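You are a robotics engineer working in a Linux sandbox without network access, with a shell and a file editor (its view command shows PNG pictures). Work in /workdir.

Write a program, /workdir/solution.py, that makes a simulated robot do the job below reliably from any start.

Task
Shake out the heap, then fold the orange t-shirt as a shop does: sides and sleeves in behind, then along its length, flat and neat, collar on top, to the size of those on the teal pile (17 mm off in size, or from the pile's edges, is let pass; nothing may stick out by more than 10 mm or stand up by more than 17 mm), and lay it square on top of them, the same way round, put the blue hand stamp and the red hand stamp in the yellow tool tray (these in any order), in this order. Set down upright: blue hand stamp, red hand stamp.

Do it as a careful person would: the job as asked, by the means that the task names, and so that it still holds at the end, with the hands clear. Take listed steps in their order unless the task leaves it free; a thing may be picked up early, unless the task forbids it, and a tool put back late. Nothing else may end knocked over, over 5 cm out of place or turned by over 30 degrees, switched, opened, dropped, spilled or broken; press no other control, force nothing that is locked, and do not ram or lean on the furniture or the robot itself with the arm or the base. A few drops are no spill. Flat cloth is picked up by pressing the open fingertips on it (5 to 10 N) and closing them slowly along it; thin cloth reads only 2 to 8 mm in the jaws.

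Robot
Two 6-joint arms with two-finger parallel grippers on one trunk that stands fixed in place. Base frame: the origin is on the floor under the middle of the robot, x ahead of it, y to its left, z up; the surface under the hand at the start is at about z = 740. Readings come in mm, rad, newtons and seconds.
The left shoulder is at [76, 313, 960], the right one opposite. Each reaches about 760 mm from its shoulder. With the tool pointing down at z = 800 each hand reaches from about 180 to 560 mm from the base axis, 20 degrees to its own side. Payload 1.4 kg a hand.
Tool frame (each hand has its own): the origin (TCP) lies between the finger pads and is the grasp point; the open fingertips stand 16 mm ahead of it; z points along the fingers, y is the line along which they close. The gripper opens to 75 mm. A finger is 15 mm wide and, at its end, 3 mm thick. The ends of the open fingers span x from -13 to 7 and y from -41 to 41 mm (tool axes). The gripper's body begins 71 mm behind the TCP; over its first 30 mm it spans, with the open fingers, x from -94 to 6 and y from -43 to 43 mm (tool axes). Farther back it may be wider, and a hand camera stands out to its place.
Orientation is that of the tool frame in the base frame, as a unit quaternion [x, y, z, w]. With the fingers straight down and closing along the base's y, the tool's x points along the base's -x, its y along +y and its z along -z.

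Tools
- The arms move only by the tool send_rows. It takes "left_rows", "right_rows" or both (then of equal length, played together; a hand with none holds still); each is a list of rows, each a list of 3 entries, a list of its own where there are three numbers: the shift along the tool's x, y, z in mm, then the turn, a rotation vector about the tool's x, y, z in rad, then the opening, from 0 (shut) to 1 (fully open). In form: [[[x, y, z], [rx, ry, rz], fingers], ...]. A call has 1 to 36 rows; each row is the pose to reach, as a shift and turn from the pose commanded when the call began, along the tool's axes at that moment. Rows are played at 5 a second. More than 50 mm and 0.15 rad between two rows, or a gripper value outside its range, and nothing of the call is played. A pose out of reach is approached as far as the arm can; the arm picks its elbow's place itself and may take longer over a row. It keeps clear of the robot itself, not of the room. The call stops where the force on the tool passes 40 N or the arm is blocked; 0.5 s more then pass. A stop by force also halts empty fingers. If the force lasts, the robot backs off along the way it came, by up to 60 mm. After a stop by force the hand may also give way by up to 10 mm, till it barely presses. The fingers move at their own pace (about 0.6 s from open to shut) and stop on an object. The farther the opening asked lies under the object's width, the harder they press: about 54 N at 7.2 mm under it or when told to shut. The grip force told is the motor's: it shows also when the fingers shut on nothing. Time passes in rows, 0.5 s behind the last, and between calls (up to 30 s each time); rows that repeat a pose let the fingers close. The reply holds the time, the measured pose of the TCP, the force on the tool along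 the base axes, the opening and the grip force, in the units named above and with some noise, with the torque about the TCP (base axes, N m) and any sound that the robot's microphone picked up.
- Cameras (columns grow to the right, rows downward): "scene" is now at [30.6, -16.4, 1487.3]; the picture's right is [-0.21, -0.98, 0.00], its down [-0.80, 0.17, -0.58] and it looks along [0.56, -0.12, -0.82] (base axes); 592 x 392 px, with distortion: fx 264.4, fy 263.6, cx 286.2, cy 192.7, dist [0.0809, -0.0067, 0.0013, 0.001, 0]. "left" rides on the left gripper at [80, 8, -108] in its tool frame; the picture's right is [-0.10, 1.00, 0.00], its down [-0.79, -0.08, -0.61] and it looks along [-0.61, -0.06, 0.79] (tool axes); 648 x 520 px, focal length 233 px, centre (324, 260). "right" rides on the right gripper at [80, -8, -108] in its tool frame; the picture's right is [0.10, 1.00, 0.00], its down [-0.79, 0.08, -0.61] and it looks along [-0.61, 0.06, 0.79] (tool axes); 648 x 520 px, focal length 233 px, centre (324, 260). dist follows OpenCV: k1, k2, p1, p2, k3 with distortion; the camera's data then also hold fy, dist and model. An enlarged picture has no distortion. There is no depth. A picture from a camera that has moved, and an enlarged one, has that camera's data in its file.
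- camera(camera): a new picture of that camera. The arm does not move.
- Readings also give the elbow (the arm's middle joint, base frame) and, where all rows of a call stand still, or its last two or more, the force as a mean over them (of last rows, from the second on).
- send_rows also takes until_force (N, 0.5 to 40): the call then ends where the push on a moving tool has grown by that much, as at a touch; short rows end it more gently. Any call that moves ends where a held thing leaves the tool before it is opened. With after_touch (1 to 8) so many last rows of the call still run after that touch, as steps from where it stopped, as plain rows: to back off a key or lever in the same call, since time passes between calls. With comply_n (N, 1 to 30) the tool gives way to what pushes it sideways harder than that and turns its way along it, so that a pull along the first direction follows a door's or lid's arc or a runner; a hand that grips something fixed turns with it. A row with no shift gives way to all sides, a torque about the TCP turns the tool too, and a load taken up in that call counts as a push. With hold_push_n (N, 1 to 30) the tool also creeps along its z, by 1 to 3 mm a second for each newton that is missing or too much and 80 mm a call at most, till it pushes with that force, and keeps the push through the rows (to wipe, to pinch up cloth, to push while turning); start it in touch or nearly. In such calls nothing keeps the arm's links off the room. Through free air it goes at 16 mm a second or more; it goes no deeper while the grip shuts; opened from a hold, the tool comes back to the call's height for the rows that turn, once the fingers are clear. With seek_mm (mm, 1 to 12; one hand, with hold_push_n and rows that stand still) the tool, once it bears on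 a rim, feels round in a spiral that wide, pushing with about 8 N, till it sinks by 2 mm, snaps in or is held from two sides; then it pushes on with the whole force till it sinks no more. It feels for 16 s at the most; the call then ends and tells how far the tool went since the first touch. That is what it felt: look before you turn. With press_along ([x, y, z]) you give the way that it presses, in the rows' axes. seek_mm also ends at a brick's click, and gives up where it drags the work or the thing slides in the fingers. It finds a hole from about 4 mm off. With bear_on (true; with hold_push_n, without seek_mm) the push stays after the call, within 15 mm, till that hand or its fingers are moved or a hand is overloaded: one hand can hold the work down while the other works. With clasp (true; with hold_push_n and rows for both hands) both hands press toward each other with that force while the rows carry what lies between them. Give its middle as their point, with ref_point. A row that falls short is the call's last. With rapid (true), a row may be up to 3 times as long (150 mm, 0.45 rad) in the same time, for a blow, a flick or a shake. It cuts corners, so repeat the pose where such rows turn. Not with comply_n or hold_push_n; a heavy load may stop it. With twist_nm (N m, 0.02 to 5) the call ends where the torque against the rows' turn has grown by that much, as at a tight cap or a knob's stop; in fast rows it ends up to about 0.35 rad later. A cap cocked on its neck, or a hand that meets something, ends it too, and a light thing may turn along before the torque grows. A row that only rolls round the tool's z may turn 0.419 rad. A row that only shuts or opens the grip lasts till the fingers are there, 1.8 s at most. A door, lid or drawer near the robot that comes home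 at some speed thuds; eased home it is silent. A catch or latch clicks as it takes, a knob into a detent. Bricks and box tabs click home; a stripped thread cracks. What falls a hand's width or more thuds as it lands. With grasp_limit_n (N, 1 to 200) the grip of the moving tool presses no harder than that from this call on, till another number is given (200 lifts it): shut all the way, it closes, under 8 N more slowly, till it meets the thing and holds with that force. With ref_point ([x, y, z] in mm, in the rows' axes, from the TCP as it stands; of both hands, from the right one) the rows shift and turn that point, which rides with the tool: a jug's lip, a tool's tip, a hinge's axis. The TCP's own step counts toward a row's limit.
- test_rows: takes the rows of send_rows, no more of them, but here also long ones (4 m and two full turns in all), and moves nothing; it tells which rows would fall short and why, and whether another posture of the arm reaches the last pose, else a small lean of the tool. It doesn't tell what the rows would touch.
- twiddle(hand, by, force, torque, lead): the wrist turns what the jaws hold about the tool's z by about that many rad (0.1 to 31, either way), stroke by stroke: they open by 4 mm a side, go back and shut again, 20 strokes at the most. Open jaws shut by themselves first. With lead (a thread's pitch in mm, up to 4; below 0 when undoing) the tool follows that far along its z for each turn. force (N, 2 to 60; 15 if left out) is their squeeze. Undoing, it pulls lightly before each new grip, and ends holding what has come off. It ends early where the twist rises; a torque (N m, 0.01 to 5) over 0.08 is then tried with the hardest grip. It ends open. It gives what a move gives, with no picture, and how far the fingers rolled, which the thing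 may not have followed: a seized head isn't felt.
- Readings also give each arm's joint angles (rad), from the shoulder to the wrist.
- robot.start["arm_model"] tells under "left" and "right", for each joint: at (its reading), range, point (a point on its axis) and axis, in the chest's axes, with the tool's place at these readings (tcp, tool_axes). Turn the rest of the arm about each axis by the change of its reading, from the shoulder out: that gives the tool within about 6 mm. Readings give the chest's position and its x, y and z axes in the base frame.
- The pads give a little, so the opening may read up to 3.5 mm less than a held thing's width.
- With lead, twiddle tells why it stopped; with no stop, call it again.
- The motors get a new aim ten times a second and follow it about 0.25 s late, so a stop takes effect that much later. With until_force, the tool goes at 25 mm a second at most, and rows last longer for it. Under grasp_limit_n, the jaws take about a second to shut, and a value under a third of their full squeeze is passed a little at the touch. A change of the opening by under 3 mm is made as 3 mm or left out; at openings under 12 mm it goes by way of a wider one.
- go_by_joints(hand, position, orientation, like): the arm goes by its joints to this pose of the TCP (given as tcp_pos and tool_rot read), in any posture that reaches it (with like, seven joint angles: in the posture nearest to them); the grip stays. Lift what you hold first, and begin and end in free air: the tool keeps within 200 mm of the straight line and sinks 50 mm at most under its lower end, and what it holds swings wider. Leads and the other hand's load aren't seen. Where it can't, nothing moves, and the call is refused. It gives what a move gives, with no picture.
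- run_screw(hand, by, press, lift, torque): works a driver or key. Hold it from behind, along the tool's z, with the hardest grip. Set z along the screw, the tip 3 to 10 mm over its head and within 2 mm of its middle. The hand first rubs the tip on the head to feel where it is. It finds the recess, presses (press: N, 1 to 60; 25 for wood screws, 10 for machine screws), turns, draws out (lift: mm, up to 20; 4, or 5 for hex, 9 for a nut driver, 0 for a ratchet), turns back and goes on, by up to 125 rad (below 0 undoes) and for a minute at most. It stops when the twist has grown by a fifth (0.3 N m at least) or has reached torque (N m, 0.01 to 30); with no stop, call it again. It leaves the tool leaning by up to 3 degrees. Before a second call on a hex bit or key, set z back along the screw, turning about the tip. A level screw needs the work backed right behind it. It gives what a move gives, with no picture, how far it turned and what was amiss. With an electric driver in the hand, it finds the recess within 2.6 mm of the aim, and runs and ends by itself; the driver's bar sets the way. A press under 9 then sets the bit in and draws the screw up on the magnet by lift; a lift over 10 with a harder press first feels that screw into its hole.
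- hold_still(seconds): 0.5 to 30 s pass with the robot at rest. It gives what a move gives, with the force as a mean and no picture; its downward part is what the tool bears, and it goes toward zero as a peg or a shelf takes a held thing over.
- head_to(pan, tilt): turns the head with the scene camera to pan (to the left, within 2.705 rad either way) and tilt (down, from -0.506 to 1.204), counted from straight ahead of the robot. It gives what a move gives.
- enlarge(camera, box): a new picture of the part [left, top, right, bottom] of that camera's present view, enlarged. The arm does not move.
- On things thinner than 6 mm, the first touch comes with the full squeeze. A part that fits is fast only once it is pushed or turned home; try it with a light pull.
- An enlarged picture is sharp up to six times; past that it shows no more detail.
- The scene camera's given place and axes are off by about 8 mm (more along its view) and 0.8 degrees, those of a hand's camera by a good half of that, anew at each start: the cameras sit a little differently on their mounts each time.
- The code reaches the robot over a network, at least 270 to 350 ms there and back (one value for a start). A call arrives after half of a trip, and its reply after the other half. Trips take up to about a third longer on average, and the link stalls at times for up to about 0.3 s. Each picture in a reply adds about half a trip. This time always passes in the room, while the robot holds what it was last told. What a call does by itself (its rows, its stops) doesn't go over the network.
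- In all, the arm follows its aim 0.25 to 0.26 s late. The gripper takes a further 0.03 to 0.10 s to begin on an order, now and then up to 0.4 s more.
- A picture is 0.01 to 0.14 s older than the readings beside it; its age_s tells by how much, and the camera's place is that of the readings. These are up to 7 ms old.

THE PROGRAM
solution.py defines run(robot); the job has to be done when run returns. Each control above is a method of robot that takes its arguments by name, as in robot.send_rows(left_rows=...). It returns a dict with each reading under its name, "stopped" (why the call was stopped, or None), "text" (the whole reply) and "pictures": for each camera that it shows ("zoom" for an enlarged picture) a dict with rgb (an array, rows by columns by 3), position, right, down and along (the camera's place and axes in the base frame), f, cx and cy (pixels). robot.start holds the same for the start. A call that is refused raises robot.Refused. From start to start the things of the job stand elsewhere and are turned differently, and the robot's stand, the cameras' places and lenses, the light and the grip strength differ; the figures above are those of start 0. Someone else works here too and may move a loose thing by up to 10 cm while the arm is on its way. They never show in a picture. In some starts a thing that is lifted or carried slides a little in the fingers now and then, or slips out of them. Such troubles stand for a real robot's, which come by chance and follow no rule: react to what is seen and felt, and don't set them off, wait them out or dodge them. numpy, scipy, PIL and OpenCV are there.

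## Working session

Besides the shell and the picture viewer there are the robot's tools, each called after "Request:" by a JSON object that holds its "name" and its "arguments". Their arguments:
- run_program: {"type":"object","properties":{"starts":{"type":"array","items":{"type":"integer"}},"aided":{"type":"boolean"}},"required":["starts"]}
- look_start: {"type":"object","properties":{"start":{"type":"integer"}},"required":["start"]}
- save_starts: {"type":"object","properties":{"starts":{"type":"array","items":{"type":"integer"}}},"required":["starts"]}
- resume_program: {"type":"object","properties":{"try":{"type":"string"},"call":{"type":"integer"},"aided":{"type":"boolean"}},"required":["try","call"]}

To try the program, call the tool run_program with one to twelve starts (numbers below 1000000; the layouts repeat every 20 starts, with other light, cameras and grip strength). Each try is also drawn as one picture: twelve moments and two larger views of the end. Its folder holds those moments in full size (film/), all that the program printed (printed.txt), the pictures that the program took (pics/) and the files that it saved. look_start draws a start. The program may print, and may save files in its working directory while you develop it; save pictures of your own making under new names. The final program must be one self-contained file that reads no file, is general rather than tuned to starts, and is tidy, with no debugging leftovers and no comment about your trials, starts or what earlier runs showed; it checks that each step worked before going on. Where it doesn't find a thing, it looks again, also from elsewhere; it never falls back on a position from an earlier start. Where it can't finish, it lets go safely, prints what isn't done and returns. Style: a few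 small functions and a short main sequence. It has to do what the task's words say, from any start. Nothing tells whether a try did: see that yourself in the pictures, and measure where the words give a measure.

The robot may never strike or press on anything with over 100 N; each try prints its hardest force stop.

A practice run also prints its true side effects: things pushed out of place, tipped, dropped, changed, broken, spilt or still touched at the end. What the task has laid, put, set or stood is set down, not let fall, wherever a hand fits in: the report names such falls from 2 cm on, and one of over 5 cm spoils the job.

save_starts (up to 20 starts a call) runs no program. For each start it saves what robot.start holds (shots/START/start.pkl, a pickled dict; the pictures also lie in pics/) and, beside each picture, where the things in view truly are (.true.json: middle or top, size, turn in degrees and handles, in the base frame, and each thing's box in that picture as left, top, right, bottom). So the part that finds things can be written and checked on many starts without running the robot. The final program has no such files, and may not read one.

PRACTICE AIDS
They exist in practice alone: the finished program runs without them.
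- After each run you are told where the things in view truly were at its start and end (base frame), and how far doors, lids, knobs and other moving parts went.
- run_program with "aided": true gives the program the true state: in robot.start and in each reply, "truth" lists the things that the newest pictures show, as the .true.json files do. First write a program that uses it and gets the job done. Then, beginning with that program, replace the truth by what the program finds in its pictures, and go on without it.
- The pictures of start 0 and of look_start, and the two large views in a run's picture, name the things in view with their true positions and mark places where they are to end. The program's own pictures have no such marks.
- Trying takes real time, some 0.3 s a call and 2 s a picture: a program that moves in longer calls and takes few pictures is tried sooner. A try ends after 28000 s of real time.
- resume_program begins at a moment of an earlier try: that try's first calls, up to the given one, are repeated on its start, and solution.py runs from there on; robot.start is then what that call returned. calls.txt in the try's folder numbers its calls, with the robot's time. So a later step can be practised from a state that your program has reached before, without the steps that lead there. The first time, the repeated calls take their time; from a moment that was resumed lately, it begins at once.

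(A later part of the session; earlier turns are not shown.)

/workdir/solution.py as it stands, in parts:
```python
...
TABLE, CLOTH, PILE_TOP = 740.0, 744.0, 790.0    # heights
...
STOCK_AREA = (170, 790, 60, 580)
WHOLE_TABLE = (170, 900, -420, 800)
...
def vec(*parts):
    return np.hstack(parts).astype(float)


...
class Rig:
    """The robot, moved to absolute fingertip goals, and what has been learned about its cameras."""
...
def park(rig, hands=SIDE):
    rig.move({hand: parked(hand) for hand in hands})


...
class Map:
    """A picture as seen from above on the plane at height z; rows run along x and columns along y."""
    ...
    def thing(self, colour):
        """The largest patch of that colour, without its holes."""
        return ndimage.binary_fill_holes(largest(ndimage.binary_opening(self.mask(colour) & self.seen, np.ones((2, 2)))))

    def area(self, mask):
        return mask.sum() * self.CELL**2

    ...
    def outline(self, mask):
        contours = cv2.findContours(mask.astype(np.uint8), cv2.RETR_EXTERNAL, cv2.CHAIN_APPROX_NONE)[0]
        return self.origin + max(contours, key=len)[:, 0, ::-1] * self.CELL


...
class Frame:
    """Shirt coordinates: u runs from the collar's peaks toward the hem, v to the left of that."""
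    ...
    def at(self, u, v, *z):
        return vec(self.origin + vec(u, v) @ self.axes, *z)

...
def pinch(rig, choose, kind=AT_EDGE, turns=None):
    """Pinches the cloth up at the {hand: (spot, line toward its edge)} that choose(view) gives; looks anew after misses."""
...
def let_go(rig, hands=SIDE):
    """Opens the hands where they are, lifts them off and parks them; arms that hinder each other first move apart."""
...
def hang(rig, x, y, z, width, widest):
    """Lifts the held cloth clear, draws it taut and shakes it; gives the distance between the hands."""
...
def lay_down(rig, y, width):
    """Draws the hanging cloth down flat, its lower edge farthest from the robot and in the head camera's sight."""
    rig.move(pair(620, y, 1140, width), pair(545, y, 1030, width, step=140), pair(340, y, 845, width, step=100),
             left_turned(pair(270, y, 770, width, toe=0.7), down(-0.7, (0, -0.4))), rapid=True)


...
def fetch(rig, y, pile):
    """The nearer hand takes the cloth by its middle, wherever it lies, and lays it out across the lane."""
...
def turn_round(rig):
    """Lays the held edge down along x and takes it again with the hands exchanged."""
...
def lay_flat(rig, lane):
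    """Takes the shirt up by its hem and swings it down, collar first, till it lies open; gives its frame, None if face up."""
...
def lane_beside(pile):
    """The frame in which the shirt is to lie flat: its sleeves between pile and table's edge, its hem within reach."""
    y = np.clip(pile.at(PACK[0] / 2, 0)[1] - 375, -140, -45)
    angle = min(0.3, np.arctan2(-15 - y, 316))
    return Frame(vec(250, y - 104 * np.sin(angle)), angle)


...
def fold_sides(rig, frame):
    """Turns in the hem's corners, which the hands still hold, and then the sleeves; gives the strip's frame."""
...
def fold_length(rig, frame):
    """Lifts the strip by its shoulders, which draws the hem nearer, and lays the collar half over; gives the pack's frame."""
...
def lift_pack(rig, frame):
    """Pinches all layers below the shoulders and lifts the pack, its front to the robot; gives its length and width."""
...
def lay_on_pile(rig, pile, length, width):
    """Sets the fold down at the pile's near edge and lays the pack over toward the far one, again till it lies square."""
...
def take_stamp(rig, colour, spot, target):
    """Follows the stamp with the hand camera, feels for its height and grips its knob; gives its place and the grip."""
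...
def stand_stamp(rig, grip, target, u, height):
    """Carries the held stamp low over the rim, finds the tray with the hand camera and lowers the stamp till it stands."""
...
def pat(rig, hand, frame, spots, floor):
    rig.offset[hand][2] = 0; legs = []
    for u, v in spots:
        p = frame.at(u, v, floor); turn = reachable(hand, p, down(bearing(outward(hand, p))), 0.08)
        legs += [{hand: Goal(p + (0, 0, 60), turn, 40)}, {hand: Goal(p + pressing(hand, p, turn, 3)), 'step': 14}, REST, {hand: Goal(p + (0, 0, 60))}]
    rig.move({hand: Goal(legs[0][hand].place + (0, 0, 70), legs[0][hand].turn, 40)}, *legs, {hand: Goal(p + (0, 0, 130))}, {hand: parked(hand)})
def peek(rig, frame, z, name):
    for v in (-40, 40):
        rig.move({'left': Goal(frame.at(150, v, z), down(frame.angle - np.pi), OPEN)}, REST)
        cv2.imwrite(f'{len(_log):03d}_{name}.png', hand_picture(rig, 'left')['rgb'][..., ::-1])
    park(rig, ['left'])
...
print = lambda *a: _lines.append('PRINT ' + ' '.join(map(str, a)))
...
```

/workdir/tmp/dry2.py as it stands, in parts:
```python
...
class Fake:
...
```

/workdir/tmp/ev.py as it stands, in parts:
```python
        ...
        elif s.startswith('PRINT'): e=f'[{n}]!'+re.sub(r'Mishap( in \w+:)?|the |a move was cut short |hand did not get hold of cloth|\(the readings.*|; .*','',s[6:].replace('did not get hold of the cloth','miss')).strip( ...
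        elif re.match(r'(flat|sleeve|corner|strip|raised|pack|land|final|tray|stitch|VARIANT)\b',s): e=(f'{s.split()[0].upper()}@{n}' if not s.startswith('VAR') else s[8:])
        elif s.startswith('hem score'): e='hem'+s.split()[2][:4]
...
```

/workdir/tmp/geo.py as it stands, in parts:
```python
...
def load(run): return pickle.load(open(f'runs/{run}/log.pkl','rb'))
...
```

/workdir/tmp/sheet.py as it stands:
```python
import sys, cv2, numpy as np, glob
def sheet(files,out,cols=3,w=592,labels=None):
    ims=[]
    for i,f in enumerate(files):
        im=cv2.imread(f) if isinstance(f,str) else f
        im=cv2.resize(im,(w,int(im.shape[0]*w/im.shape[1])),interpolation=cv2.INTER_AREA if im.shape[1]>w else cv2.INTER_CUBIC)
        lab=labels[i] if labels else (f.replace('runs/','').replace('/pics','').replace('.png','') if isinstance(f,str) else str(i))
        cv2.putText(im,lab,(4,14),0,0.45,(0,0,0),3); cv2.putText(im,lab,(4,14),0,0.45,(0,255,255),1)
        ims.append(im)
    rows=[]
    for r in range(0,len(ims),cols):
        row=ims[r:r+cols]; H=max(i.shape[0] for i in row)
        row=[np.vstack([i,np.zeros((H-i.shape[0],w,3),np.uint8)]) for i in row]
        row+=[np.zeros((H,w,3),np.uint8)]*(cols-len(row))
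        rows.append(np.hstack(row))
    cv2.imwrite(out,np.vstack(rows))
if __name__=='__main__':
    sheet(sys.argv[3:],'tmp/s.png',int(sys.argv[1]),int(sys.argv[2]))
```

```bash
cd /workdir && cat > tmp/lint.py <<'E'
import ast,builtins,sys,re
src=open('/workdir/solution.py').read(); t=ast.parse(src)
defined=set(dir(builtins)); 
for n in ast.walk(t):
    if isinstance(n,(ast.FunctionDef,ast.ClassDef)): defined.add(n.name)
    elif isinstance(n,ast.Name) and isinstance(n.ctx,ast.Store): defined.add(n.id)
    elif isinstance(n,ast.arg): defined.add(n.arg)
    elif isinstance(n,ast.alias): defined.add((n.asname or n.name).split('.')[0])
    elif isinstance(n,ast.ExceptHandler) and n.name: defined.add(n.name)
used={n.id for n in ast.walk(t) if isinstance(n,ast.Name) and isinstance(n.ctx,ast.Load)}|{n.attr for n in ast.walk(t) if isinstance(n,ast.Attribute)}
print('undefined',{n.id for n in ast.walk(t) if isinstance(n,ast.Name) and isinstance(n.ctx,ast.Load)}-defined)
print('unused',defined-set(dir(builtins))-used)
E
python3 tmp/lint.py
cat > tmp/dry5.py <<'E'
"""kinematic check of the paths with made-up views"""
import sys; sys.path.insert(0,'/workdir/tmp'); sys.path.insert(0,'/workdir')
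from dry2 import *
import cv2
def shape_view(poly,z=744):
    m=S.Map.__new__(S.Map); area=(100,900,-450,600); m.origin=S.vec(area[0],area[2]); m.z=z
    m.xy=np.stack(np.meshgrid(np.arange(*area[:2],1.5),np.arange(*area[2:],1.5),indexing='ij'),-1)
    mask=np.zeros(m.xy.shape[:2],np.uint8); cv2.fillPoly(mask,[((np.array(poly)-m.origin)/1.5)[:,::-1].astype(np.int32)],1)
    m.shape=mask>0; m.edge=m.outline(m.shape); m.middle=m.xy[m.shape].mean(0); return m
half=[(12,0),(0,50),(29,92),(104,240),(191,207),(179,164),(436,164)]
flat=half+[(u,-v) for u,v in half[::-1]]
strip=[(0,92),(436,92),(436,-92),(0,-92)]
packp=[(0,92),(228,92),(228,-92),(0,-92)]
S.zoom=lambda *a,**k:None; S.draw=lambda *a,**k:None; S.tell=lambda:None
S.shift_seen=lambda *a,**k:(np.zeros(2),0.0); S.hand_picture=lambda *a:None; S.show=lambda *a:None
S.pressing=lambda *a:np.zeros(3); S.white_print=lambda v:np.zeros((5,5),bool); S.VARIANT.update(cuff=38,pat=1)
for n,py in ((0,330),(4,239),(15,289),(5,397)):
    f=Fake(n); rig=S.Rig(f); S.park(rig); print('=== start',n)
    pile=S.Frame(S.vec(320+114,py),np.pi); lane=S.lane_beside(pile); y=lane.at(104,0)[1]-15
    def step(name,fn):
        c=f.calls; t=f.t; r=fn()
        if '-v' in sys.argv or n==0: print('   ^',name,'calls',c+1,f.calls,'t',round(f.t-t))
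        return r
    def views(*polys):
        v=[shape_view(p) for p in polys]; S.look=lambda *a,**k: v.pop(0) if len(v)>1 else v[0]
    heap=[(412,-203),(360,-154),(250,-250),(238,-307),(320,-340)]; f.thick=1.8
    for poly in (heap,[pile.at(*p) for p in packp]):
        views(poly); step('fetch',lambda:S.fetch(rig,y+15,pile))
    views(heap)
    step('heap',lambda:S.pinch(rig,S.heap_ends)); step('hang',lambda:S.lay_down(rig,y,S.hang(rig,400,y,1170,340,460)))
    views([(250,0),(578,10),(585,-220),(280,-220)])
    step('turn',lambda:S.turn_round(rig)); step('hang',lambda:S.lay_down(rig,y,S.hang(rig,400,y,1170,340,460))); S.let_go(rig)
    S.find_hem=lambda v:(S.vec(560,y+150),S.vec(560,y-150),S.vec(1,0))
    views([lane.at(*p) for p in flat])
    fr=step('lay',lambda:S.lay_flat(rig,lane))
    views(*[[lane.at(*p) for p in flat]]*2,[lane.at(*p) for p in strip])
    fr=step('sides',lambda:S.fold_sides(rig,fr))
    step('pat',lambda:S.pat(rig,'right',fr,[(110,35),(110,-35),(160,0)],748))
    views([lane.at(*p) for p in strip],[lane.at(*p) for p in [(0,92),(280,92),(280,-92),(0,-92)]]); f.thick=4
    pk=step('length',lambda:S.fold_length(rig,fr))
    views([pk.at(*p) for p in packp]); f.thick=7
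    L=step('lift',lambda:S.lift_pack(rig,pk))
    views([pile.at(u-12,v) for u,v in packp],[pile.at(*p) for p in packp])
    step('pile',lambda:S.lay_on_pile(rig,pile,*L))
    S.hand_picture=lambda *a:{'rgb':np.zeros((4,4,3),np.uint8)}
    step('peek',lambda:S.peek(rig,pile,930,'x')); step('pat',lambda:S.pat(rig,'left',pile,[(76,66),(76,-66),(125,0),(30,0)],804))
    f.thick=18
    for sp,u,oth in (((620,230),18,np.zeros((0,2))),((527,240),-42,np.zeros((0,2))),((556,274),-42,np.array([(x,y) for x in range(490,660,2) for y in range(296,330,2)])),((640,270),18,np.array([(x,y) for x in range(490,690,2) for y in range(292,330,2)]))):
        tray=S.Frame(S.vec(610,350),0); S.fit_tray=lambda *a:tray; S.see_stamp=lambda r,c,near:(near,oth)
        spot,grip=step('stamp',lambda:S.take_stamp(rig,'red',S.vec(sp),tray.at(u,0))); step(f'stand {np.round(grip,2)}',lambda:S.stand_stamp(rig,grip,tray.at(u,0),u,38))
E
python3 tmp/dry5.py
```

```text
undefined set()
unused {'__getattr__', 'resumed', 'experiment', '__init__', '_'}
=== start 0
   ^ fetch calls 2 6 t 18
   ^ fetch calls 7 12 t 21
   ^ heap calls 13 17 t 14
   ^ hang calls 18 24 t 16
   ^ turn calls 25 31 t 26
   ^ hang calls 32 38 t 16
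   ^ lay calls 40 49 t 26
   ^ sides calls 50 63 t 48
   ^ pat calls 64 65 t 12
   ^ length calls 66 74 t 28
   ^ lift calls 75 80 t 16
   ^ pile calls 81 87 t 22
   ^ peek calls 88 90 t 6
   ^ pat calls 91 92 t 13
   ^ stamp calls 93 97 t 11
   ^ stand [0.4 0. ] calls 98 102 t 12
   ^ stamp calls 103 107 t 11
   ^ stand [0.2 0. ] calls 108 112 t 11
   ^ stamp calls 113 118 t 15
   ^ stand [0.  1.6] calls 119 123 t 11
   ^ stamp calls 124 129 t 16
   ^ stand [0.3 1.6] calls 130 134 t 11
=== start 4
=== start 15
=== start 5
```

```bash
cd /workdir && cat > tmp/ortest.py <<'E'
import re,glob,numpy as np,pickle,sys,cv2,os
sys.path.insert(0,'/workdir'); import solution as S
from solution import *
import builtins; print=builtins.print
for d in sorted(glob.glob('runs/054_*')+glob.glob('runs/048_*')):
    L=pickle.load(open(d+'/log.pkl','rb')); RR=pickle.load(open(d+'/rig.pkl','rb')); st=pickle.loads(RR[max(k for k in RR if k!='scene')])[0]
    i=[i for i,(n,o) in enumerate(L) if n=='enlarge'][1]; out=[]
    for p,area in ((L[i][1]['pictures']['zoom'],STOCK_AREA),(RR['scene'],WHOLE_TABLE)):
        p={**p,'grey':st['grey']['scene']}; v=Map(p,area,CLOTH); m=v.mask('orange')&v.seen; m&=v.xy[...,1]>60; t=v.thing('orange')
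        out+=[round(v.area(m)),round(v.area(t)),v.xy[t].mean(0).round() if t.any() else None]
    print(d[5:],out)
E
python3 tmp/ortest.py
```

```text
048_start0 [806, 1051, array([656., 251.]), 1444, 29430, array([ 330., -239.])]
048_start1 [943, 1213, array([661., 269.]), 1539, 33066, array([ 317., -269.])]
048_start12 [862, 1132, array([651., 262.]), 1573, 34729, array([ 352., -262.])]
048_start13 [848, 1076, array([644., 265.]), 1546, 31050, array([ 323., -256.])]
048_start18 [844, 1080, array([636., 237.]), 1503, 34294, array([ 325., -278.])]
048_start19 [864, 1071, array([658., 223.]), 1472, 32398, array([ 345., -264.])]
048_start3 [814, 1073, array([644., 246.]), 1534, 30478, array([ 318., -265.])]
048_start4 [916, 1066, array([647., 224.]), 1494, 30881, array([ 324., -275.])]
048_start5 [774, 1094, array([649., 239.]), 1404, 31111, array([ 323., -261.])]
048_start6 [736, 1017, array([637., 230.]), 1242, 29871, array([ 317., -251.])]
048_start7 [909, 1112, array([663., 248.]), 1415, 30395, array([ 330., -252.])]
048_start9 [938, 1154, array([661., 252.]), 1458, 35986, array([ 355., -278.])]
054_start13 [882, 1100, array([644., 265.]), 1541, 31046, array([ 324., -256.])]
054_start19 [828, 1042, array([657., 223.]), 1501, 32404, array([ 345., -264.])]
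054_start20 [830, 1082, array([656., 223.]), 1570, 30994, array([ 324., -266.])]
054_start21 [785, 1071, array([638., 257.]), 1586, 31208, array([ 321., -268.])]
054_start22 [729, 983, array([612., 229.]), 1346, 29081, array([ 310., -246.])]
054_start23 [857, 1098, array([647., 252.]), 1487, 31226, array([ 317., -266.])]
054_start24 [758, 1015, array([630., 240.]), 1422, 28370, array([ 311., -243.])]
054_start26 [842, 1055, array([656., 247.]), 1325, 29786, array([ 331., -236.])]
054_start29 [742, 1019, array([633., 233.]), 1307, 33446, array([ 333., -274.])]
054_start32 [808, 1076, array([636., 251.]), 1503, 33484, array([ 340., -264.])]
054_start35 [794, 1044, array([631., 241.]), 1314, 33451, array([ 334., -269.])]
054_start38 [842, 1116, array([665., 258.]), 1460, 33905, array([ 349., -260.])]
```

Request:
{"name": "run_program", "arguments": {"starts": [44,45,55,59,49,52,40,41,43,47,53,50], "aided": true}}

```text
start 44: the program ran to its end; ended at 561 s after 234 calls; force stops 0; side effects: te shirt is still touched; picture: runs/055_start44/film.png
truly, at the start (base frame, mm): orange t-shirt middle [316.0, -252.0, 772.0], its own corners (two of the hem, then the upper outer ends) [[320.0, -331.0, 741.0], [311.0, -259.0, 741.0], [414.0, -203.0, 741.0], [239.0, -307.0, 741.0]], the middle of its top edge [338.0, -168.0, 745.0], 20% lying open; blue hand stamp middle [533.0, 258.0, 771.0], turned -105.0 degrees; tray top [610.0, 355.0, 753.0], turned -105.0 degrees; red hand stamp middle [620.0, 235.0, 771.0], turned -105.0 degrees; folded teal t-shirt middle [316.0, 239.0, 780.0], turned -86.0 degrees; folded teal t-shirt middle [310.0, 244.0, 759.0], turned -89.0 degrees; shirt pile ware board middle [313.0, 242.0, 744.0], turned -87.0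 degrees
truly, at the end (base frame, mm): orange t-shirt middle [437.0, -133.0, 746.0], its own corners (two of the hem, then the upper outer ends) [[695.0, -182.0, 768.0], [581.0, 85.0, 773.0], [265.0, 21.0, 742.0], [373.0, -336.0, 741.0]], the middle of its top edge [263.0, -205.0, 744.0], 92% lying open; blue hand stamp middle [533.0, 258.0, 771.0], turned -105.0 degrees; tray top [610.0, 355.0, 753.0], turned -105.0 degrees; red hand stamp middle [620.0, 235.0, 771.0], turned -105.0 degrees; class ware board middle [602.0, 323.0, 744.0], turned -105.0 degrees; yellow tool tray middle [610.0, 355.0, 764.0], turned -105.0 degrees; folded teal t-shirt middle [316.0, 239.0, 780.0], turned -86.0 degrees; shirt pile ware board middle [313.0, 242.0, 744.0], turned -87.0 degrees; folded teal t-shirt middle [310.0, 244.0, 759.0], turned -89.0 degrees

start 45: the program ran to its end; ended at 561 s after 242 calls; force stops 0; side effects: te shirt is still touched; picture: runs/055_start45/film.png
truly, at the start (base frame, mm): orange t-shirt middle [316.0, -252.0, 772.0], its own corners (two of the hem, then the upper outer ends) [[320.0, -331.0, 741.0], [311.0, -259.0, 741.0], [414.0, -203.0, 741.0], [239.0, -307.0, 741.0]], the middle of its top edge [338.0, -168.0, 745.0], 20% lying open; blue hand stamp middle [529.0, 245.0, 771.0], turned -100.0 degrees; tray top [599.0, 347.0, 753.0], turned -100.0 degrees; red hand stamp middle [618.0, 229.0, 771.0], turned -100.0 degrees; folded teal t-shirt middle [337.0, 397.0, 780.0], turned -89.0 degrees; folded teal t-shirt middle [331.0, 402.0, 759.0], turned -91.0 degrees; shirt pile ware board middle [335.0, 400.0, 744.0], turned -90.0 degrees; class ware board middle [593.0, 314.0, 744.0], turned -100.0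 degrees; yellow tool tray middle [599.0, 347.0, 764.0], turned -100.0 degrees
truly, at the end (base frame, mm): orange t-shirt middle [454.0, -51.0, 743.0], its own corners (two of the hem, then the upper outer ends) [[655.0, 123.0, 746.0], [691.0, -179.0, 751.0], [368.0, -299.0, 746.0], [329.0, 82.0, 743.0]], the middle of its top edge [255.0, -66.0, 742.0], 95% lying open; blue hand stamp middle [529.0, 245.0, 771.0], turned -100.0 degrees; red hand stamp middle [618.0, 229.0, 771.0], turned -100.0 degrees; folded teal t-shirt middle [337.0, 397.0, 780.0], turned -89.0 degrees; shirt pile ware board middle [335.0, 400.0, 744.0], turned -90.0 degrees; folded teal t-shirt middle [331.0, 402.0, 759.0], turned -91.0 degrees; class ware board middle [593.0, 314.0, 744.0], turned -100.0 degrees; yellow tool tray middle [599.0, 347.0, 764.0], turned -100.0 degrees

start 55: the program ran to its end; ended at 550 s after 247 calls; force stops 0; side effects: none; picture: runs/055_start55/film.png
truly, at the start (base frame, mm): orange t-shirt middle [334.0, -258.0, 772.0], its own corners (two of the hem, then the upper outer ends) [[330.0, -179.0, 741.0], [339.0, -251.0, 741.0], [236.0, -307.0, 741.0], [411.0, -203.0, 741.0]], the middle of its top edge [312.0, -342.0, 745.0], 21% lying open; blue hand stamp middle [531.0, 266.0, 771.0], turned -112.0 degrees; tray top [621.0, 352.0, 753.0], turned -112.0 degrees; red hand stamp middle [614.0, 232.0, 771.0], turned -112.0 degrees; folded teal t-shirt middle [328.0, 289.0, 780.0], turned -88.0 degrees; folded teal t-shirt middle [322.0, 295.0, 759.0], turned -91.0 degrees; shirt pile ware board middle [325.0, 292.0, 744.0], turned -89.0 degrees
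truly, at the end (base frame, mm): orange t-shirt middle [367.0, 285.0, 793.0], its own corners (two of the hem, then the upper outer ends) [[218.0, 226.0, 773.0], [369.0, 218.0, 792.0], [395.0, 242.0, 791.0], [416.0, 424.0, 752.0]], the middle of its top edge [493.0, 309.0, 742.0], 40% lying open; blue hand stamp middle [579.0, 360.0, 775.0], turned -102.0 degrees; tray top [621.0, 351.0, 753.0], turned -112.0 degrees; red hand stamp middle [636.0, 331.0, 775.0], turned -100.0 degrees; folded teal t-shirt middle [328.0, 289.0, 780.0], turned -88.0 degrees; folded teal t-shirt middle [322.0, 295.0, 759.0], turned -91.0 degrees; shirt pile ware board middle [325.0, 292.0, 744.0], turned -89.0 degrees; yellow tool tray middle [621.0, 351.0, 764.0], turned -112.0 degrees; class ware board middle [608.0, 320.0, 744.0], turned -112.0 degrees

start 59: the program ran to its end; ended at 562 s after 235 calls; force stops 0; side effects: none; picture: runs/055_start59/film.png
truly, at the start (base frame, mm): orange t-shirt middle [334.0, -258.0, 772.0], its own corners (two of the hem, then the upper outer ends) [[330.0, -179.0, 741.0], [339.0, -251.0, 741.0], [236.0, -307.0, 741.0], [411.0, -203.0, 741.0]], the middle of its top edge [312.0, -342.0, 745.0], 21% lying open; blue hand stamp middle [532.0, 224.0, 771.0], turned -95.0 degrees; tray top [591.0, 332.0, 753.0], turned -95.0 degrees; red hand stamp middle [622.0, 216.0, 771.0], turned -95.0 degrees; folded teal t-shirt middle [319.0, 343.0, 780.0], turned -96.0 degrees; folded teal t-shirt middle [313.0, 349.0, 759.0], turned -99.0 degrees; shirt pile ware board middle [316.0, 346.0, 744.0], turned -98.0 degrees; yellow tool tray middle [591.0, 332.0, 764.0], turned -95.0 degrees; class ware board middle [588.0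, 299.0, 744.0], turned -95.0 degrees
truly, at the end (base frame, mm): orange t-shirt middle [295.0, 361.0, 802.0], its own corners (two of the hem, then the upper outer ends) [[366.0, 382.0, 796.0], [327.0, 380.0, 792.0], [420.0, 243.0, 783.0], [226.0, 447.0, 781.0]], the middle of its top edge [411.0, 396.0, 801.0], 34% lying open; blue hand stamp middle [532.0, 224.0, 771.0], turned -95.0 degrees; tray top [591.0, 332.0, 753.0], turned -95.0 degrees; red hand stamp middle [622.0, 216.0, 771.0], turned -95.0 degrees; class ware board middle [588.0, 299.0, 744.0], turned -95.0 degrees; yellow tool tray middle [591.0, 332.0, 764.0], turned -95.0 degrees; folded teal t-shirt middle [319.0, 343.0, 780.0], turned -96.0 degrees; folded teal t-shirt middle [314.0, 349.0, 759.0], turned -99.0 degrees; shirt pile ware board middle [316.0, 346.0, 744.0], turned -98.0 degrees

start 49: the program ran to its end; ended at 562 s after 252 calls; force stops 0; side effects: te shirt is still touched; picture: runs/055_start49/film.png
truly, at the start (base frame, mm): orange t-shirt middle [334.0, -258.0, 772.0], its own corners (two of the hem, then the upper outer ends) [[330.0, -179.0, 741.0], [339.0, -251.0, 741.0], [236.0, -307.0, 741.0], [411.0, -203.0, 741.0]], the middle of its top edge [312.0, -342.0, 745.0], 21% lying open; blue hand stamp middle [523.0, 226.0, 771.0], turned -85.0 degrees; tray top [563.0, 343.0, 753.0], turned -85.0 degrees; red hand stamp middle [612.0, 233.0, 771.0], turned -85.0 degrees; folded teal t-shirt middle [313.0, 332.0, 780.0], turned -86.0 degrees; folded teal t-shirt middle [307.0, 337.0, 759.0], turned -89.0 degrees; shirt pile ware board middle [310.0, 335.0, 744.0], turned -87.0 degrees; yellow tool tray middle [563.0, 343.0, 764.0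], turned -85.0 degrees; class ware board middle [566.0, 310.0, 744.0], turned -85.0 degrees
truly, at the end (base frame, mm): orange t-shirt middle [406.0, -49.0, 749.0], its own corners (two of the hem, then the upper outer ends) [[587.0, -217.0, 748.0], [602.0, 109.0, 744.0], [276.0, 134.0, 756.0], [245.0, -195.0, 757.0]], the middle of its top edge [417.0, -54.0, 756.0], 63% lying open; blue hand stamp middle [523.0, 226.0, 771.0], turned -85.0 degrees; tray top [563.0, 343.0, 753.0], turned -85.0 degrees; red hand stamp middle [612.0, 233.0, 771.0], turned -85.0 degrees; folded teal t-shirt middle [313.0, 332.0, 780.0], turned -86.0 degrees; shirt pile ware board middle [310.0, 335.0, 744.0], turned -87.0 degrees; folded teal t-shirt middle [307.0, 337.0, 759.0], turned -89.0 degrees; class ware board middle [566.0, 310.0, 744.0], turned -85.0 degrees; yellow tool tray middle [563.0, 343.0, 764.0], turned -85.0 degrees

start 52: the program ran to its end; ended at 564 s after 223 calls; force stops 0; side effects: te shirt is still touched; picture: runs/055_start52/film.png
truly, at the start (base frame, mm): orange t-shirt middle [334.0, -258.0, 772.0], its own corners (two of the hem, then the upper outer ends) [[330.0, -179.0, 741.0], [338.0, -251.0, 741.0], [236.0, -307.0, 741.0], [411.0, -203.0, 741.0]], the middle of its top edge [312.0, -342.0, 745.0], 21% lying open; blue hand stamp middle [522.0, 243.0, 771.0], turned -96.0 degrees; tray top [583.0, 351.0, 753.0], turned -96.0 degrees; red hand stamp middle [611.0, 234.0, 771.0], turned -96.0 degrees; folded teal t-shirt middle [324.0, 328.0, 780.0], turned -92.0 degrees; folded teal t-shirt middle [318.0, 334.0, 759.0], turned -94.0 degrees; shirt pile ware board middle [321.0, 331.0, 744.0], turned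 -93.0 degrees; yellow tool tray middle [583.0, 351.0, 764.0], turned -96.0 degrees; class ware board middle [580.0, 318.0, 744.0], turned -96.0 degrees
truly, at the end (base frame, mm): orange t-shirt middle [425.0, -64.0, 746.0], its own corners (two of the hem, then the upper outer ends) [[538.0, 166.0, 742.0], [281.0, 128.0, 764.0], [267.0, -225.0, 757.0], [508.0, -106.0, 741.0]], the middle of its top edge [482.0, -235.0, 742.0], 80% lying open; blue hand stamp middle [522.0, 243.0, 771.0], turned -96.0 degrees; tray top [583.0, 351.0, 753.0], turned -96.0 degrees; red hand stamp middle [611.0, 234.0, 771.0], turned -96.0 degrees; folded teal t-shirt middle [324.0, 328.0, 780.0], turned -91.0 degrees; folded teal t-shirt middle [318.0, 334.0, 759.0], turned -94.0 degrees; shirt pile ware board middle [321.0, 331.0, 744.0], turned -93.0 degrees; class ware board middle [580.0, 318.0, 744.0], turned -96.0 degrees; yellow tool tray middle [583.0, 351.0, 764.0], turned -96.0 degrees

start 40: the program ran to its end; ended at 448 s after 204 calls; force stops 0; side effects: none; picture: runs/055_start40/film.png
truly, at the start (base frame, mm): orange t-shirt middle [316.0, -252.0, 772.0], its own corners (two of the hem, then the upper outer ends) [[320.0, -331.0, 741.0], [311.0, -259.0, 741.0], [414.0, -203.0, 741.0], [239.0, -307.0, 741.0]], the middle of its top edge [338.0, -168.0, 745.0], 20% lying open; blue hand stamp middle [534.0, 236.0, 771.0], turned -99.0 degrees; tray top [601.0, 341.0, 753.0], turned -99.0 degrees; red hand stamp middle [623.0, 223.0, 771.0], turned -99.0 degrees; folded teal t-shirt middle [311.0, 330.0, 780.0], turned -91.0 degrees; folded teal t-shirt middle [305.0, 336.0, 759.0], turned -93.0 degrees; shirt pile ware board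 middle [308.0, 333.0, 744.0], turned -92.0 degrees
truly, at the end (base frame, mm): orange t-shirt middle [297.0, 319.0, 804.0], its own corners (two of the hem, then the upper outer ends) [[322.0, 332.0, 799.0], [322.0, 285.0, 804.0], [326.0, 240.0, 805.0], [348.0, 376.0, 800.0]], the middle of its top edge [405.0, 318.0, 792.0], 28% lying open; blue hand stamp middle [560.0, 375.0, 775.0], turned -84.0 degrees; tray top [598.0, 369.0, 753.0], turned -101.0 degrees; red hand stamp middle [613.0, 361.0, 775.0], turned -93.0 degrees; folded teal t-shirt middle [312.0, 330.0, 780.0], turned -91.0 degrees; folded teal t-shirt middle [305.0, 336.0, 759.0], turned -93.0 degrees; shirt pile ware board middle [308.0, 333.0, 744.0], turned -92.0 degrees; yellow tool tray middle [598.0, 369.0, 764.0], turned -101.0 degrees; class ware board middle [596.0, 308.0, 744.0], turned -99.0 degrees

start 41: the program ran to its end; ended at 563 s after 230 calls; force stops 0; side effects: te shirt is still touched; picture: runs/055_start41/film.png
truly, at the start (base frame, mm): orange t-shirt middle [316.0, -252.0, 772.0], its own corners (two of the hem, then the upper outer ends) [[320.0, -331.0, 741.0], [311.0, -259.0, 741.0], [414.0, -203.0, 741.0], [239.0, -307.0, 741.0]], the middle of its top edge [338.0, -168.0, 745.0], 20% lying open; blue hand stamp middle [525.0, 250.0, 771.0], turned -90.0 degrees; tray top [575.0, 363.0, 753.0], turned -90.0 degrees; red hand stamp middle [615.0, 250.0, 771.0], turned -90.0 degrees; folded teal t-shirt middle [318.0, 314.0, 780.0], turned -88.0 degrees; folded teal t-shirt middle [311.0, 320.0, 759.0], turned -91.0 degrees; shirt pile ware board middle [315.0, 317.0, 744.0], turned -89.0 degrees; yellow tool tray middle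 [575.0, 363.0, 764.0], turned -90.0 degrees
truly, at the end (base frame, mm): orange t-shirt middle [447.0, -104.0, 760.0], its own corners (two of the hem, then the upper outer ends) [[575.0, -230.0, 742.0], [356.0, -41.0, 742.0], [248.0, -50.0, 742.0], [590.0, -10.0, 763.0]], the middle of its top edge [452.0, -152.0, 797.0], 34% lying open; blue hand stamp middle [525.0, 250.0, 771.0], turned -90.0 degrees; tray top [575.0, 363.0, 753.0], turned -90.0 degrees; red hand stamp middle [615.0, 250.0, 771.0], turned -90.0 degrees; class ware board middle [575.0, 330.0, 744.0], turned -90.0 degrees; yellow tool tray middle [575.0, 363.0, 764.0], turned -90.0 degrees; folded teal t-shirt middle [318.0, 314.0, 780.0], turned -88.0 degrees; folded teal t-shirt middle [311.0, 320.0, 759.0], turned -91.0 degrees; shirt pile ware board middle [315.0, 317.0, 744.0], turned -89.0 degrees

start 43: the program ran to its end; ended at 447 s after 204 calls; force stops 0; side effects: none; picture: runs/055_start43/film.png
truly, at the start (base frame, mm): orange t-shirt middle [316.0, -252.0, 772.0], its own corners (two of the hem, then the upper outer ends) [[320.0, -331.0, 741.0], [311.0, -259.0, 741.0], [414.0, -203.0, 741.0], [239.0, -307.0, 741.0]], the middle of its top edge [338.0, -168.0, 745.0], 20% lying open; blue hand stamp middle [531.0, 246.0, 771.0], turned -89.0 degrees; tray top [580.0, 360.0, 753.0], turned -89.0 degrees; red hand stamp middle [621.0, 247.0, 771.0], turned -89.0 degrees; folded teal t-shirt middle [325.0, 346.0, 780.0], turned -94.0 degrees; folded teal t-shirt middle [320.0, 352.0, 759.0], turned -97.0 degrees; shirt pile ware board middle [323.0, 349.0, 744.0], turned -95.0 degrees; yellow tool tray middle [580.0, 360.0, 764.0], turned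 -89.0 degrees; class ware board middle [580.0, 327.0, 744.0], turned -89.0 degrees
truly, at the end (base frame, mm): orange t-shirt middle [320.0, 359.0, 805.0], its own corners (two of the hem, then the upper outer ends) [[363.0, 389.0, 795.0], [266.0, 338.0, 794.0], [293.0, 311.0, 799.0], [347.0, 405.0, 807.0]], the middle of its top edge [444.0, 387.0, 790.0], 30% lying open; blue hand stamp middle [532.0, 372.0, 775.0], turned -72.0 degrees; tray top [576.0, 373.0, 753.0], turned -88.0 degrees; red hand stamp middle [602.0, 373.0, 775.0], turned -75.0 degrees; folded teal t-shirt middle [326.0, 346.0, 780.0], turned -94.0 degrees; folded teal t-shirt middle [320.0, 352.0, 759.0], turned -97.0 degrees; shirt pile ware board middle [323.0, 349.0, 744.0], turned -95.0 degrees; yellow tool tray middle [576.0, 373.0, 764.0], turned -88.0 degrees; class ware board middle [580.0, 327.0, 744.0], turned -89.0 degrees

start 47: the program ran to its end; ended at 463 s after 207 calls; force stops 0; side effects: none; picture: runs/055_start47/film.png
truly, at the start (base frame, mm): orange t-shirt middle [316.0, -252.0, 772.0], its own corners (two of the hem, then the upper outer ends) [[320.0, -331.0, 741.0], [311.0, -259.0, 741.0], [414.0, -203.0, 741.0], [239.0, -307.0, 741.0]], the middle of its top edge [338.0, -168.0, 745.0], 20% lying open; blue hand stamp middle [531.0, 243.0, 771.0], turned -94.0 degrees; tray top [589.0, 352.0, 753.0], turned -94.0 degrees; red hand stamp middle [621.0, 237.0, 771.0], turned -94.0 degrees; folded teal t-shirt middle [321.0, 343.0, 780.0], turned -88.0 degrees; folded teal t-shirt middle [315.0, 348.0, 759.0], turned -91.0 degrees; shirt pile ware board middle [318.0, 346.0, 744.0], turned -89.0 degrees; class ware board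 middle [586.0, 320.0, 744.0], turned -94.0 degrees; yellow tool tray middle [589.0, 352.0, 764.0], turned -94.0 degrees
truly, at the end (base frame, mm): orange t-shirt middle [342.0, 352.0, 803.0], its own corners (two of the hem, then the upper outer ends) [[388.0, 360.0, 801.0], [208.0, 382.0, 785.0], [406.0, 250.0, 814.0], [364.0, 437.0, 813.0]], the middle of its top edge [464.0, 365.0, 771.0], 33% lying open; blue hand stamp middle [548.0, 355.0, 775.0], turned -77.0 degrees; tray top [589.0, 352.0, 753.0], turned -94.0 degrees; red hand stamp middle [589.0, 353.0, 775.0], turned -82.0 degrees; folded teal t-shirt middle [322.0, 343.0, 780.0], turned -88.0 degrees; folded teal t-shirt middle [315.0, 348.0, 759.0], turned -91.0 degrees; shirt pile ware board middle [318.0, 346.0, 744.0], turned -89.0 degrees; yellow tool tray middle [589.0, 352.0, 764.0], turned -94.0 degrees; class ware board middle [586.0, 320.0, 744.0], turned -94.0 degrees

start 53: the program ran to its end; ended at 476 s after 230 calls; force stops 0; side effects: none; picture: runs/055_start53/film.png
truly, at the start (base frame, mm): orange t-shirt middle [316.0, -252.0, 772.0], its own corners (two of the hem, then the upper outer ends) [[320.0, -331.0, 741.0], [311.0, -259.0, 741.0], [414.0, -203.0, 741.0], [239.0, -307.0, 741.0]], the middle of its top edge [338.0, -168.0, 745.0], 20% lying open; blue hand stamp middle [525.0, 250.0, 771.0], turned -90.0 degrees; tray top [575.0, 363.0, 753.0], turned -90.0 degrees; red hand stamp middle [615.0, 250.0, 771.0], turned -90.0 degrees; folded teal t-shirt middle [322.0, 321.0, 780.0], turned -80.0 degrees; folded teal t-shirt middle [315.0, 325.0, 759.0], turned -83.0 degrees; shirt pile ware board middle [319.0, 323.0, 744.0],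 turned -82.0 degrees; yellow tool tray middle [575.0, 363.0, 764.0], turned -90.0 degrees; class ware board middle [575.0, 330.0, 744.0], turned -90.0 degrees
truly, at the end (base frame, mm): orange t-shirt middle [304.0, 315.0, 805.0], its own corners (two of the hem, then the upper outer ends) [[350.0, 333.0, 802.0], [349.0, 314.0, 802.0], [328.0, 215.0, 792.0], [268.0, 391.0, 812.0]], the middle of its top edge [413.0, 353.0, 792.0], 30% lying open; blue hand stamp middle [613.0, 326.0, 767.0], turned 8.0 degrees; tray top [574.0, 361.0, 753.0], turned -89.0 degrees; red hand stamp middle [593.0, 374.0, 775.0], turned -30.0 degrees; folded teal t-shirt middle [322.0, 320.0, 780.0], turned -80.0 degrees; folded teal t-shirt middle [315.0, 325.0, 759.0], turned -83.0 degrees; shirt pile ware board middle [319.0, 323.0, 744.0], turned -82.0 degrees; yellow tool tray middle [574.0, 361.0, 764.0], turned -89.0 degrees; class ware board middle [575.0, 330.0, 744.0], turned -90.0 degrees

start 50: the program ran to its end; ended at 564 s after 240 calls; force stops 1, the hardest at 40 N; side effects: none; picture: runs/055_start50/film.png
truly, at the start (base frame, mm): orange t-shirt middle [316.0, -252.0, 772.0], its own corners (two of the hem, then the upper outer ends) [[320.0, -331.0, 741.0], [311.0, -259.0, 741.0], [414.0, -203.0, 741.0], [239.0, -307.0, 741.0]], the middle of its top edge [338.0, -168.0, 745.0], 20% lying open; blue hand stamp middle [528.0, 260.0, 771.0], turned -112.0 degrees; tray top [617.0, 345.0, 753.0], turned -112.0 degrees; red hand stamp middle [611.0, 226.0, 771.0], turned -112.0 degrees; folded teal t-shirt middle [330.0, 329.0, 780.0], turned -90.0 degrees; folded teal t-shirt middle [323.0, 334.0, 759.0], turned -92.0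 degrees; shirt pile ware board middle [327.0, 332.0, 744.0], turned -91.0 degrees
truly, at the end (base frame, mm): orange t-shirt middle [463.0, -44.0, 756.0], its own corners (two of the hem, then the upper outer ends) [[501.0, -39.0, 754.0], [499.0, -40.0, 760.0], [497.0, -85.0, 750.0], [486.0, -19.0, 751.0]], the middle of its top edge [588.0, -31.0, 742.0], 31% lying open; blue hand stamp middle [528.0, 260.0, 771.0], turned -112.0 degrees; tray top [617.0, 345.0, 753.0], turned -112.0 degrees; red hand stamp middle [611.0, 226.0, 771.0], turned -112.0 degrees; folded teal t-shirt middle [330.0, 329.0, 780.0], turned -90.0 degrees; folded teal t-shirt middle [323.0, 334.0, 759.0], turned -92.0 degrees; shirt pile ware board middle [327.0, 332.0, 744.0], turned -91.0 degrees; yellow tool tray middle [617.0, 345.0, 764.0], turned -112.0 degrees; class ware board middle [604.0, 315.0, 744.0], turned -112.0 degrees
truly, parts that move: door lever turns from 0 (shut) to 40 (open) degrees: -0 at the start, -0 to -0 on the way, -0 at the end
```

```bash
cd /workdir; sed -i 's/land|final|tray/land|final|TOP/' tmp/ev.py; python3 tmp/ev.py 055 | cut -c1-1100; python3 tmp/fin.py 055
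```

```text
== 055_start40 446.2 {'cuff': 38, 'pat': 1} 0 l2.2 r2.2 hem1.00 l1.9 r2.8 hem1.00 STITCH@53 hem1.00 l2.2 r2.5 FLAT@72 l2.5 SLEEVE@84 r3.1 SLEEVE@92 STRIP@94 TOP@94 TOP@99 l4.0 r4.7 RAISED@111 PACK@117 l4.7 [125]!(stopped in row 7 (right hand): held thing left tool PACK@126 l4.0 r7.4 LAND:@136 LAND:@140 LAND:@144 FINAL@146 TOP@146 TOP@156
== 055_start41 562.9 {'cuff': 0, 'pat': 1} 1 l2.2 r2.2 hem1.00 [33]!(out of reach) [36]!(out of reach) [39]!(out of reach) [40]!Starting shirt again: cloth could not be pinched up l3.8 r3.5 hem0.82 r2.9 hem1.00 STITCH@76 hem1.00 l1.9 r1.3 FLAT@93 l2.2 r3.2 l0.0 [118]!(out of reach) l3.2 r2.9 [134]!Starting shirt again: (out of reach) l2.2 r1.9 hem0.82 r2.6 hem1.00 STITCH@174 hem1.00 l2.6 r0.0 r2.2 FLAT@199 l0.0x2 [212]!left hand miss l2.2 r3.8 if o.get('time', 0) > CAP[0]: CAP[0] = 1e9; raise TimeoutError('cap') TimeoutError: cap
== 055_start43 444.6 {'cuff': 0, 'pat': 1} 3 l2.2 r2.1 hem1.00 l2.4 r2.1 hem1.00 STITCH@49 hem1.00 l2.1 r2.5 FLAT@68 FLAT@72 l3.5 SLEEVE@84 r2.5 SLEEVE@94 STRIP@96 TOP@96 TOP@101 l3.4 r4.8 RAISED@111 PACK@117 [123]!(stopped in row 6 (left hand): held thing left tool PACK@124 l8.0 r4.3 LAND:@134 LAND:@138 LAND:@142 LAND:@146 FINAL@148 TOP@148 TOP@158
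== 055_start44 560.9 {'cuff': 0, 'pat': 0} 4 l0.8 l2.2 r2.2 hem1.00 STITCH@38 hem1.00 l3.6 r2.2 FLAT@60 l2.4 r2.8 l2.6 r2.4 hem1.00 STITCH@94 hem1.00 l2.0 r2.6 FLAT@114 FLAT@118 l2.8 SLEEVE@130 r3.6 SLEEVE@138 STRIP@140 TOP@140 [145]!(out of reach) [148]!(out of reach) [151]!(out of reach) [152]!Starting shirt again: cloth could not be pinched up l3.4 r2.8 hem0.85 l3.2 hem0.85 r2.4 hem0.79 l2.4 hem1.00 STITCH@214 hem1.00 l2.8 r2.0 if o.get('time', 0) > CAP[0]: CAP[0] = 1e9; raise TimeoutError('cap') TimeoutError: cap
== 055_start45 560.8 {'cuff': 0, 'pat': 0} 5 l1.9 r2.3 hem1.00 l2.3 [45]!(out of reach) [48]!(out of reach) [51]!(out of reach) [52]!Starting shirt again: cloth could not be pinched up l3.8 r3.0 hem0.85 r2.7 hem1.00 STITCH@88 hem1.00 l2.7 r1.9 FLAT@109 l1.9 r3.0 l1.5 r2.3 hem1.00 STITCH@145 hem1.00 l0.0 l1.9 r2.3 FLAT@173 FLAT@177 FLAT@181 [181]!Starting shirt again: shirt does not lie flat l4.9 r3.0 hem1.00 STITCH@203 hem1.00 l2.3 r2.7 FLAT@223 FLAT@227 FLAT@231 [231]!Starting shirt again: shirt does not lie flat l4.6 if o.get('time', 0) > CAP[0]: CAP[0] = 1e9; raise TimeoutError('cap') TimeoutError: cap
== 055_start47 460.5 {'cuff': 38, 'pat': 0} 7 l2.1 r2.3 hem1.00 l2.5 r2.3 hem1.00 STITCH@51 hem1.00 l2.1 r3.1 FLAT@70 FLAT@74 l5.2 SLEEVE@86 r2.5 SLEEVE@94 STRIP@96 TOP@96 l3.5 r6.6 RAISED@112 PACK@118 [124]!(stopped in row 6 (left hand): held thing left tool PACK@125 l8.2 r5.0 LAND:@135 LAND:@139 LAND:@143 LAND:@147 FINAL@149 TOP@149 TOP@159
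== 055_start49 561.4 {'cuff': 38, 'pat': 1} 9 l0.0 l2.2 r2.2 hem1.00 STITCH@32 hem1.00 l2.2 r1.8 [51]!Starting shirt again: (out of reach) l3.2 r2.9 hem0.77 r0.0 r3.2 hem0.87 l3.2 hem0.91 l2.2 hem0.81 l2.5 hem0.80 [138]!(out of reach) [143]!(out of reach) l3.2 hem0.73 [162]!(out of reach) [165]!(out of reach) [168]!(out of reach) [169]!Starting shirt again: cloth could not be pinched up l3.6 r3.2 hem0.81 l2.2 hem0.93 r2.9 hem0.83 l2.2 hem0.80 l2.5 [244]!Starting shirt again: (out of reach) if o.get('time', 0) > CAP[0]: CAP[0] = 1e9; raise TimeoutError('cap') TimeoutError: cap
== 055_start50 564.0 {'cuff': 38, 'pat': 1} 10 l1.8 r2.0 hem1.00 l2.5 [38]!(out of reach) [47]!(out of reach) [50]!(out of reach) [51]!Starting shirt again: cloth could not be pinched up l3.0 [63]!(stopped in row 4 (right hand): held thing left tool l0.0 l1.0 [77]!left hand miss l3.2 r2.5 hem0.67 r2.2 hem1.00 STITCH@112 hem1.00 [121]!(stopped in row 3 (left hand): force on tool passed its li hem1.00 l2.0 r2.5 FLAT@140 l2.2 r4.5 l2.8 r2.2 hem1.00 STITCH@172 hem1.00 l2.0 r2.5 FLAT@191 l1.8 SLEEVE@203 r4.2 SLEEVE@211 STRIP@213 TOP@213 TOP@218 l2.0 l3.0 r3.0 RAISED@234 if o.get('time', 0) > CAP[0]: CAP[0] = 1e9; raise TimeoutError('cap') TimeoutError: cap
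== 055_start52 563.9 {'cuff': 0, 'pat': 1} 12 l1.4 r2.2 hem1.00 STITCH@30 hem1.00 l2.2 r2.2 FLAT@47 l2.2 SLEEVE@59 r2.5 SLEEVE@67 STRIP@69 TOP@69 TOP@74 l5.0 r4.3 RAISED@90 PACK@96 l6.5 r6.8 [108]!Starting shirt again: shirt does not lie as expected l7.2 l3.6 r4.3 hem0.94 l2.9 r5.4 hem0.88 l2.9 hem0.94 STITCH@177 hem0.94 STITCH@183 hem0.95 STITCH@189 l2.5 hem0.92 r2.5 hem0.87 if o.get('time', 0) > CAP[0]: CAP[0] = 1e9; raise TimeoutError('cap') TimeoutError: cap
== 055_start53 476.2 {'cuff': 38, 'pat': 0} 13 [13]!cloth is not where it was seen l2.5 r1.8 hem1.00 l1.6 r3.0 hem1.00 STITCH@56 hem1.00 l2.3 r2.3 FLAT@75 l4.1 SLEEVE@87 r2.8 SLEEVE@99 STRIP@101 TOP@101 l3.0 r2.3 RAISED@115 PACK@121 [127]!(stopped in row 7 (left hand): held thing left tool PACK@128 l7.8 r6.4 LAND:@138 LAND:@142 LAND:@146 FINAL@148 TOP@148 TOP@158 [198]!Starting stamp again: tray is not where it was seen [212]!Starting stamp again: hand did not close on blue stamp [229]!Starting stamp again: hand did not close on blue stamp [230]!Not done: blue stamp does not stand in tray
== 055_start55 547.7 {'cuff': 0, 'pat': 0} 15 l0.0x2 [21]!left hand miss l1.9 r2.1 hem1.00 STITCH@37 hem1.00 l0.0 l1.8 r2.4 FLAT@63 FLAT@67 FLAT@71 [71]!Starting shirt again: shirt does not lie flat l2.9 r2.2 hem1.00 STITCH@91 hem1.00 l2.2 r2.2 FLAT@109 FLAT@113 l2.7 SLEEVE@125 r2.4 SLEEVE@135 STRIP@137 TOP@137 l2.2 r4.2 RAISED@153 PACK@159 l6.2 r4.5 LAND:@171 LAND:@175 LAND:@179 LAND:@183 FINAL@185 TOP@185 TOP@195
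== 055_start59 562.1 {'cuff': 38, 'pat': 0} 19 l3.1 r2.2 hem1.00 STITCH@28 hem1.00 [38]!(stopped in row 7 (left hand): held thing left tool hem1.00 l0.0 l2.2 r2.5 FLAT@61 l3.1 SLEEVE@73 r2.2 SLEEVE@85 STRIP@87 TOP@87 l1.7 l2.2 r0.0x2 [112]!right hand miss l2.2 r1.1 r2.2 RAISED@130 PACK@136 l4.5 r3.1 r3.4 [147]!right hand miss PACK@148 l4.2 r3.4 r2.8 [157]!right hand miss PACK@158 l3.6 r3.4 r4.2 LAND:@171 LAND:@175 LAND:@179 LAND:@183 FINAL@185 TOP@185 TOP@195 [213]!Starting stamp again: hand did not close on red stamp [230]!Starting stamp again: hand did not close on red stamp if o.get('time', 0) > CAP[0]: CAP[0] = 1e9; raise TimeoutError('cap') TimeoutError: cap
055_start40 shirt [[77, -117], [82, 88], [-93, 92], [-101, -109]] neck [ 93. -10.] z 804/837 blue [-38.  -1.] z775 t0 red [16. -5.] z775 t0 tray moved [-3. 28.  0.]
055_start41 blue [ -50. -113.] z771 t0 red [  40. -113.] z771 t0
055_start43 shirt [[-68, -116], [121, -45], [77, 124], [-99, 75]] neck [115.  49.] z 805/842 blue [-44.   1.] z775 t0 red [26. -1.] z775 t0 tray moved [-4. 13.  0.]
055_start44 blue [ -49. -114.] z771 t0 red [  41. -113.] z771 t0
055_start45 blue [ -51. -113.] z771 t0 red [  39. -113.] z771 t0
055_start47 shirt [[-92, -87], [142, -77], [120, 95], [-122, 46]] neck [143.  17.] z 803/838 blue [-41.   0.] z775 t0 red [-0.  1.] z775 t0
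055_start49 blue [ -50. -113.] z771 t0 red [  39. -114.] z771 t0
055_start50 blue [ -51. -112.] z771 t0 red [  39. -113.] z771 t0
055_start52 blue [ -49. -114.] z771 t0 red [  40. -113.] z771 t0
055_start53 shirt [[-96, -104], [77, -112], [104, 72], [-96, 99]] neck [95. 17.] z 805/844 blue [ 38. -36.] z767 t101 red [19. 13.] z775 t0
055_start55 shirt [[145, -106], [173, 90], [-84, 64], [-136, -60]] neck [166.  14.] z 793/827 blue [-42.  -7.] z775 t0 red [ 21. -13.] z775 t0
055_start59 shirt [[135, -85], [103, 70], [-117, 101], [-119, -57]] neck [86. 62.] z 802/835 blue [ -49. -113.] z771 t0 red [  41. -113.] z771 t0
```

```bash
cd /workdir && python3 tmp/sheet.py 6 300 $(for k in z_corners z_strip z_pack z_final; do for s in 40 43 47 53 55 59; do ls runs/055_start$s/*_$k.png | head -1; done; done)
```

```text
(no output)
```

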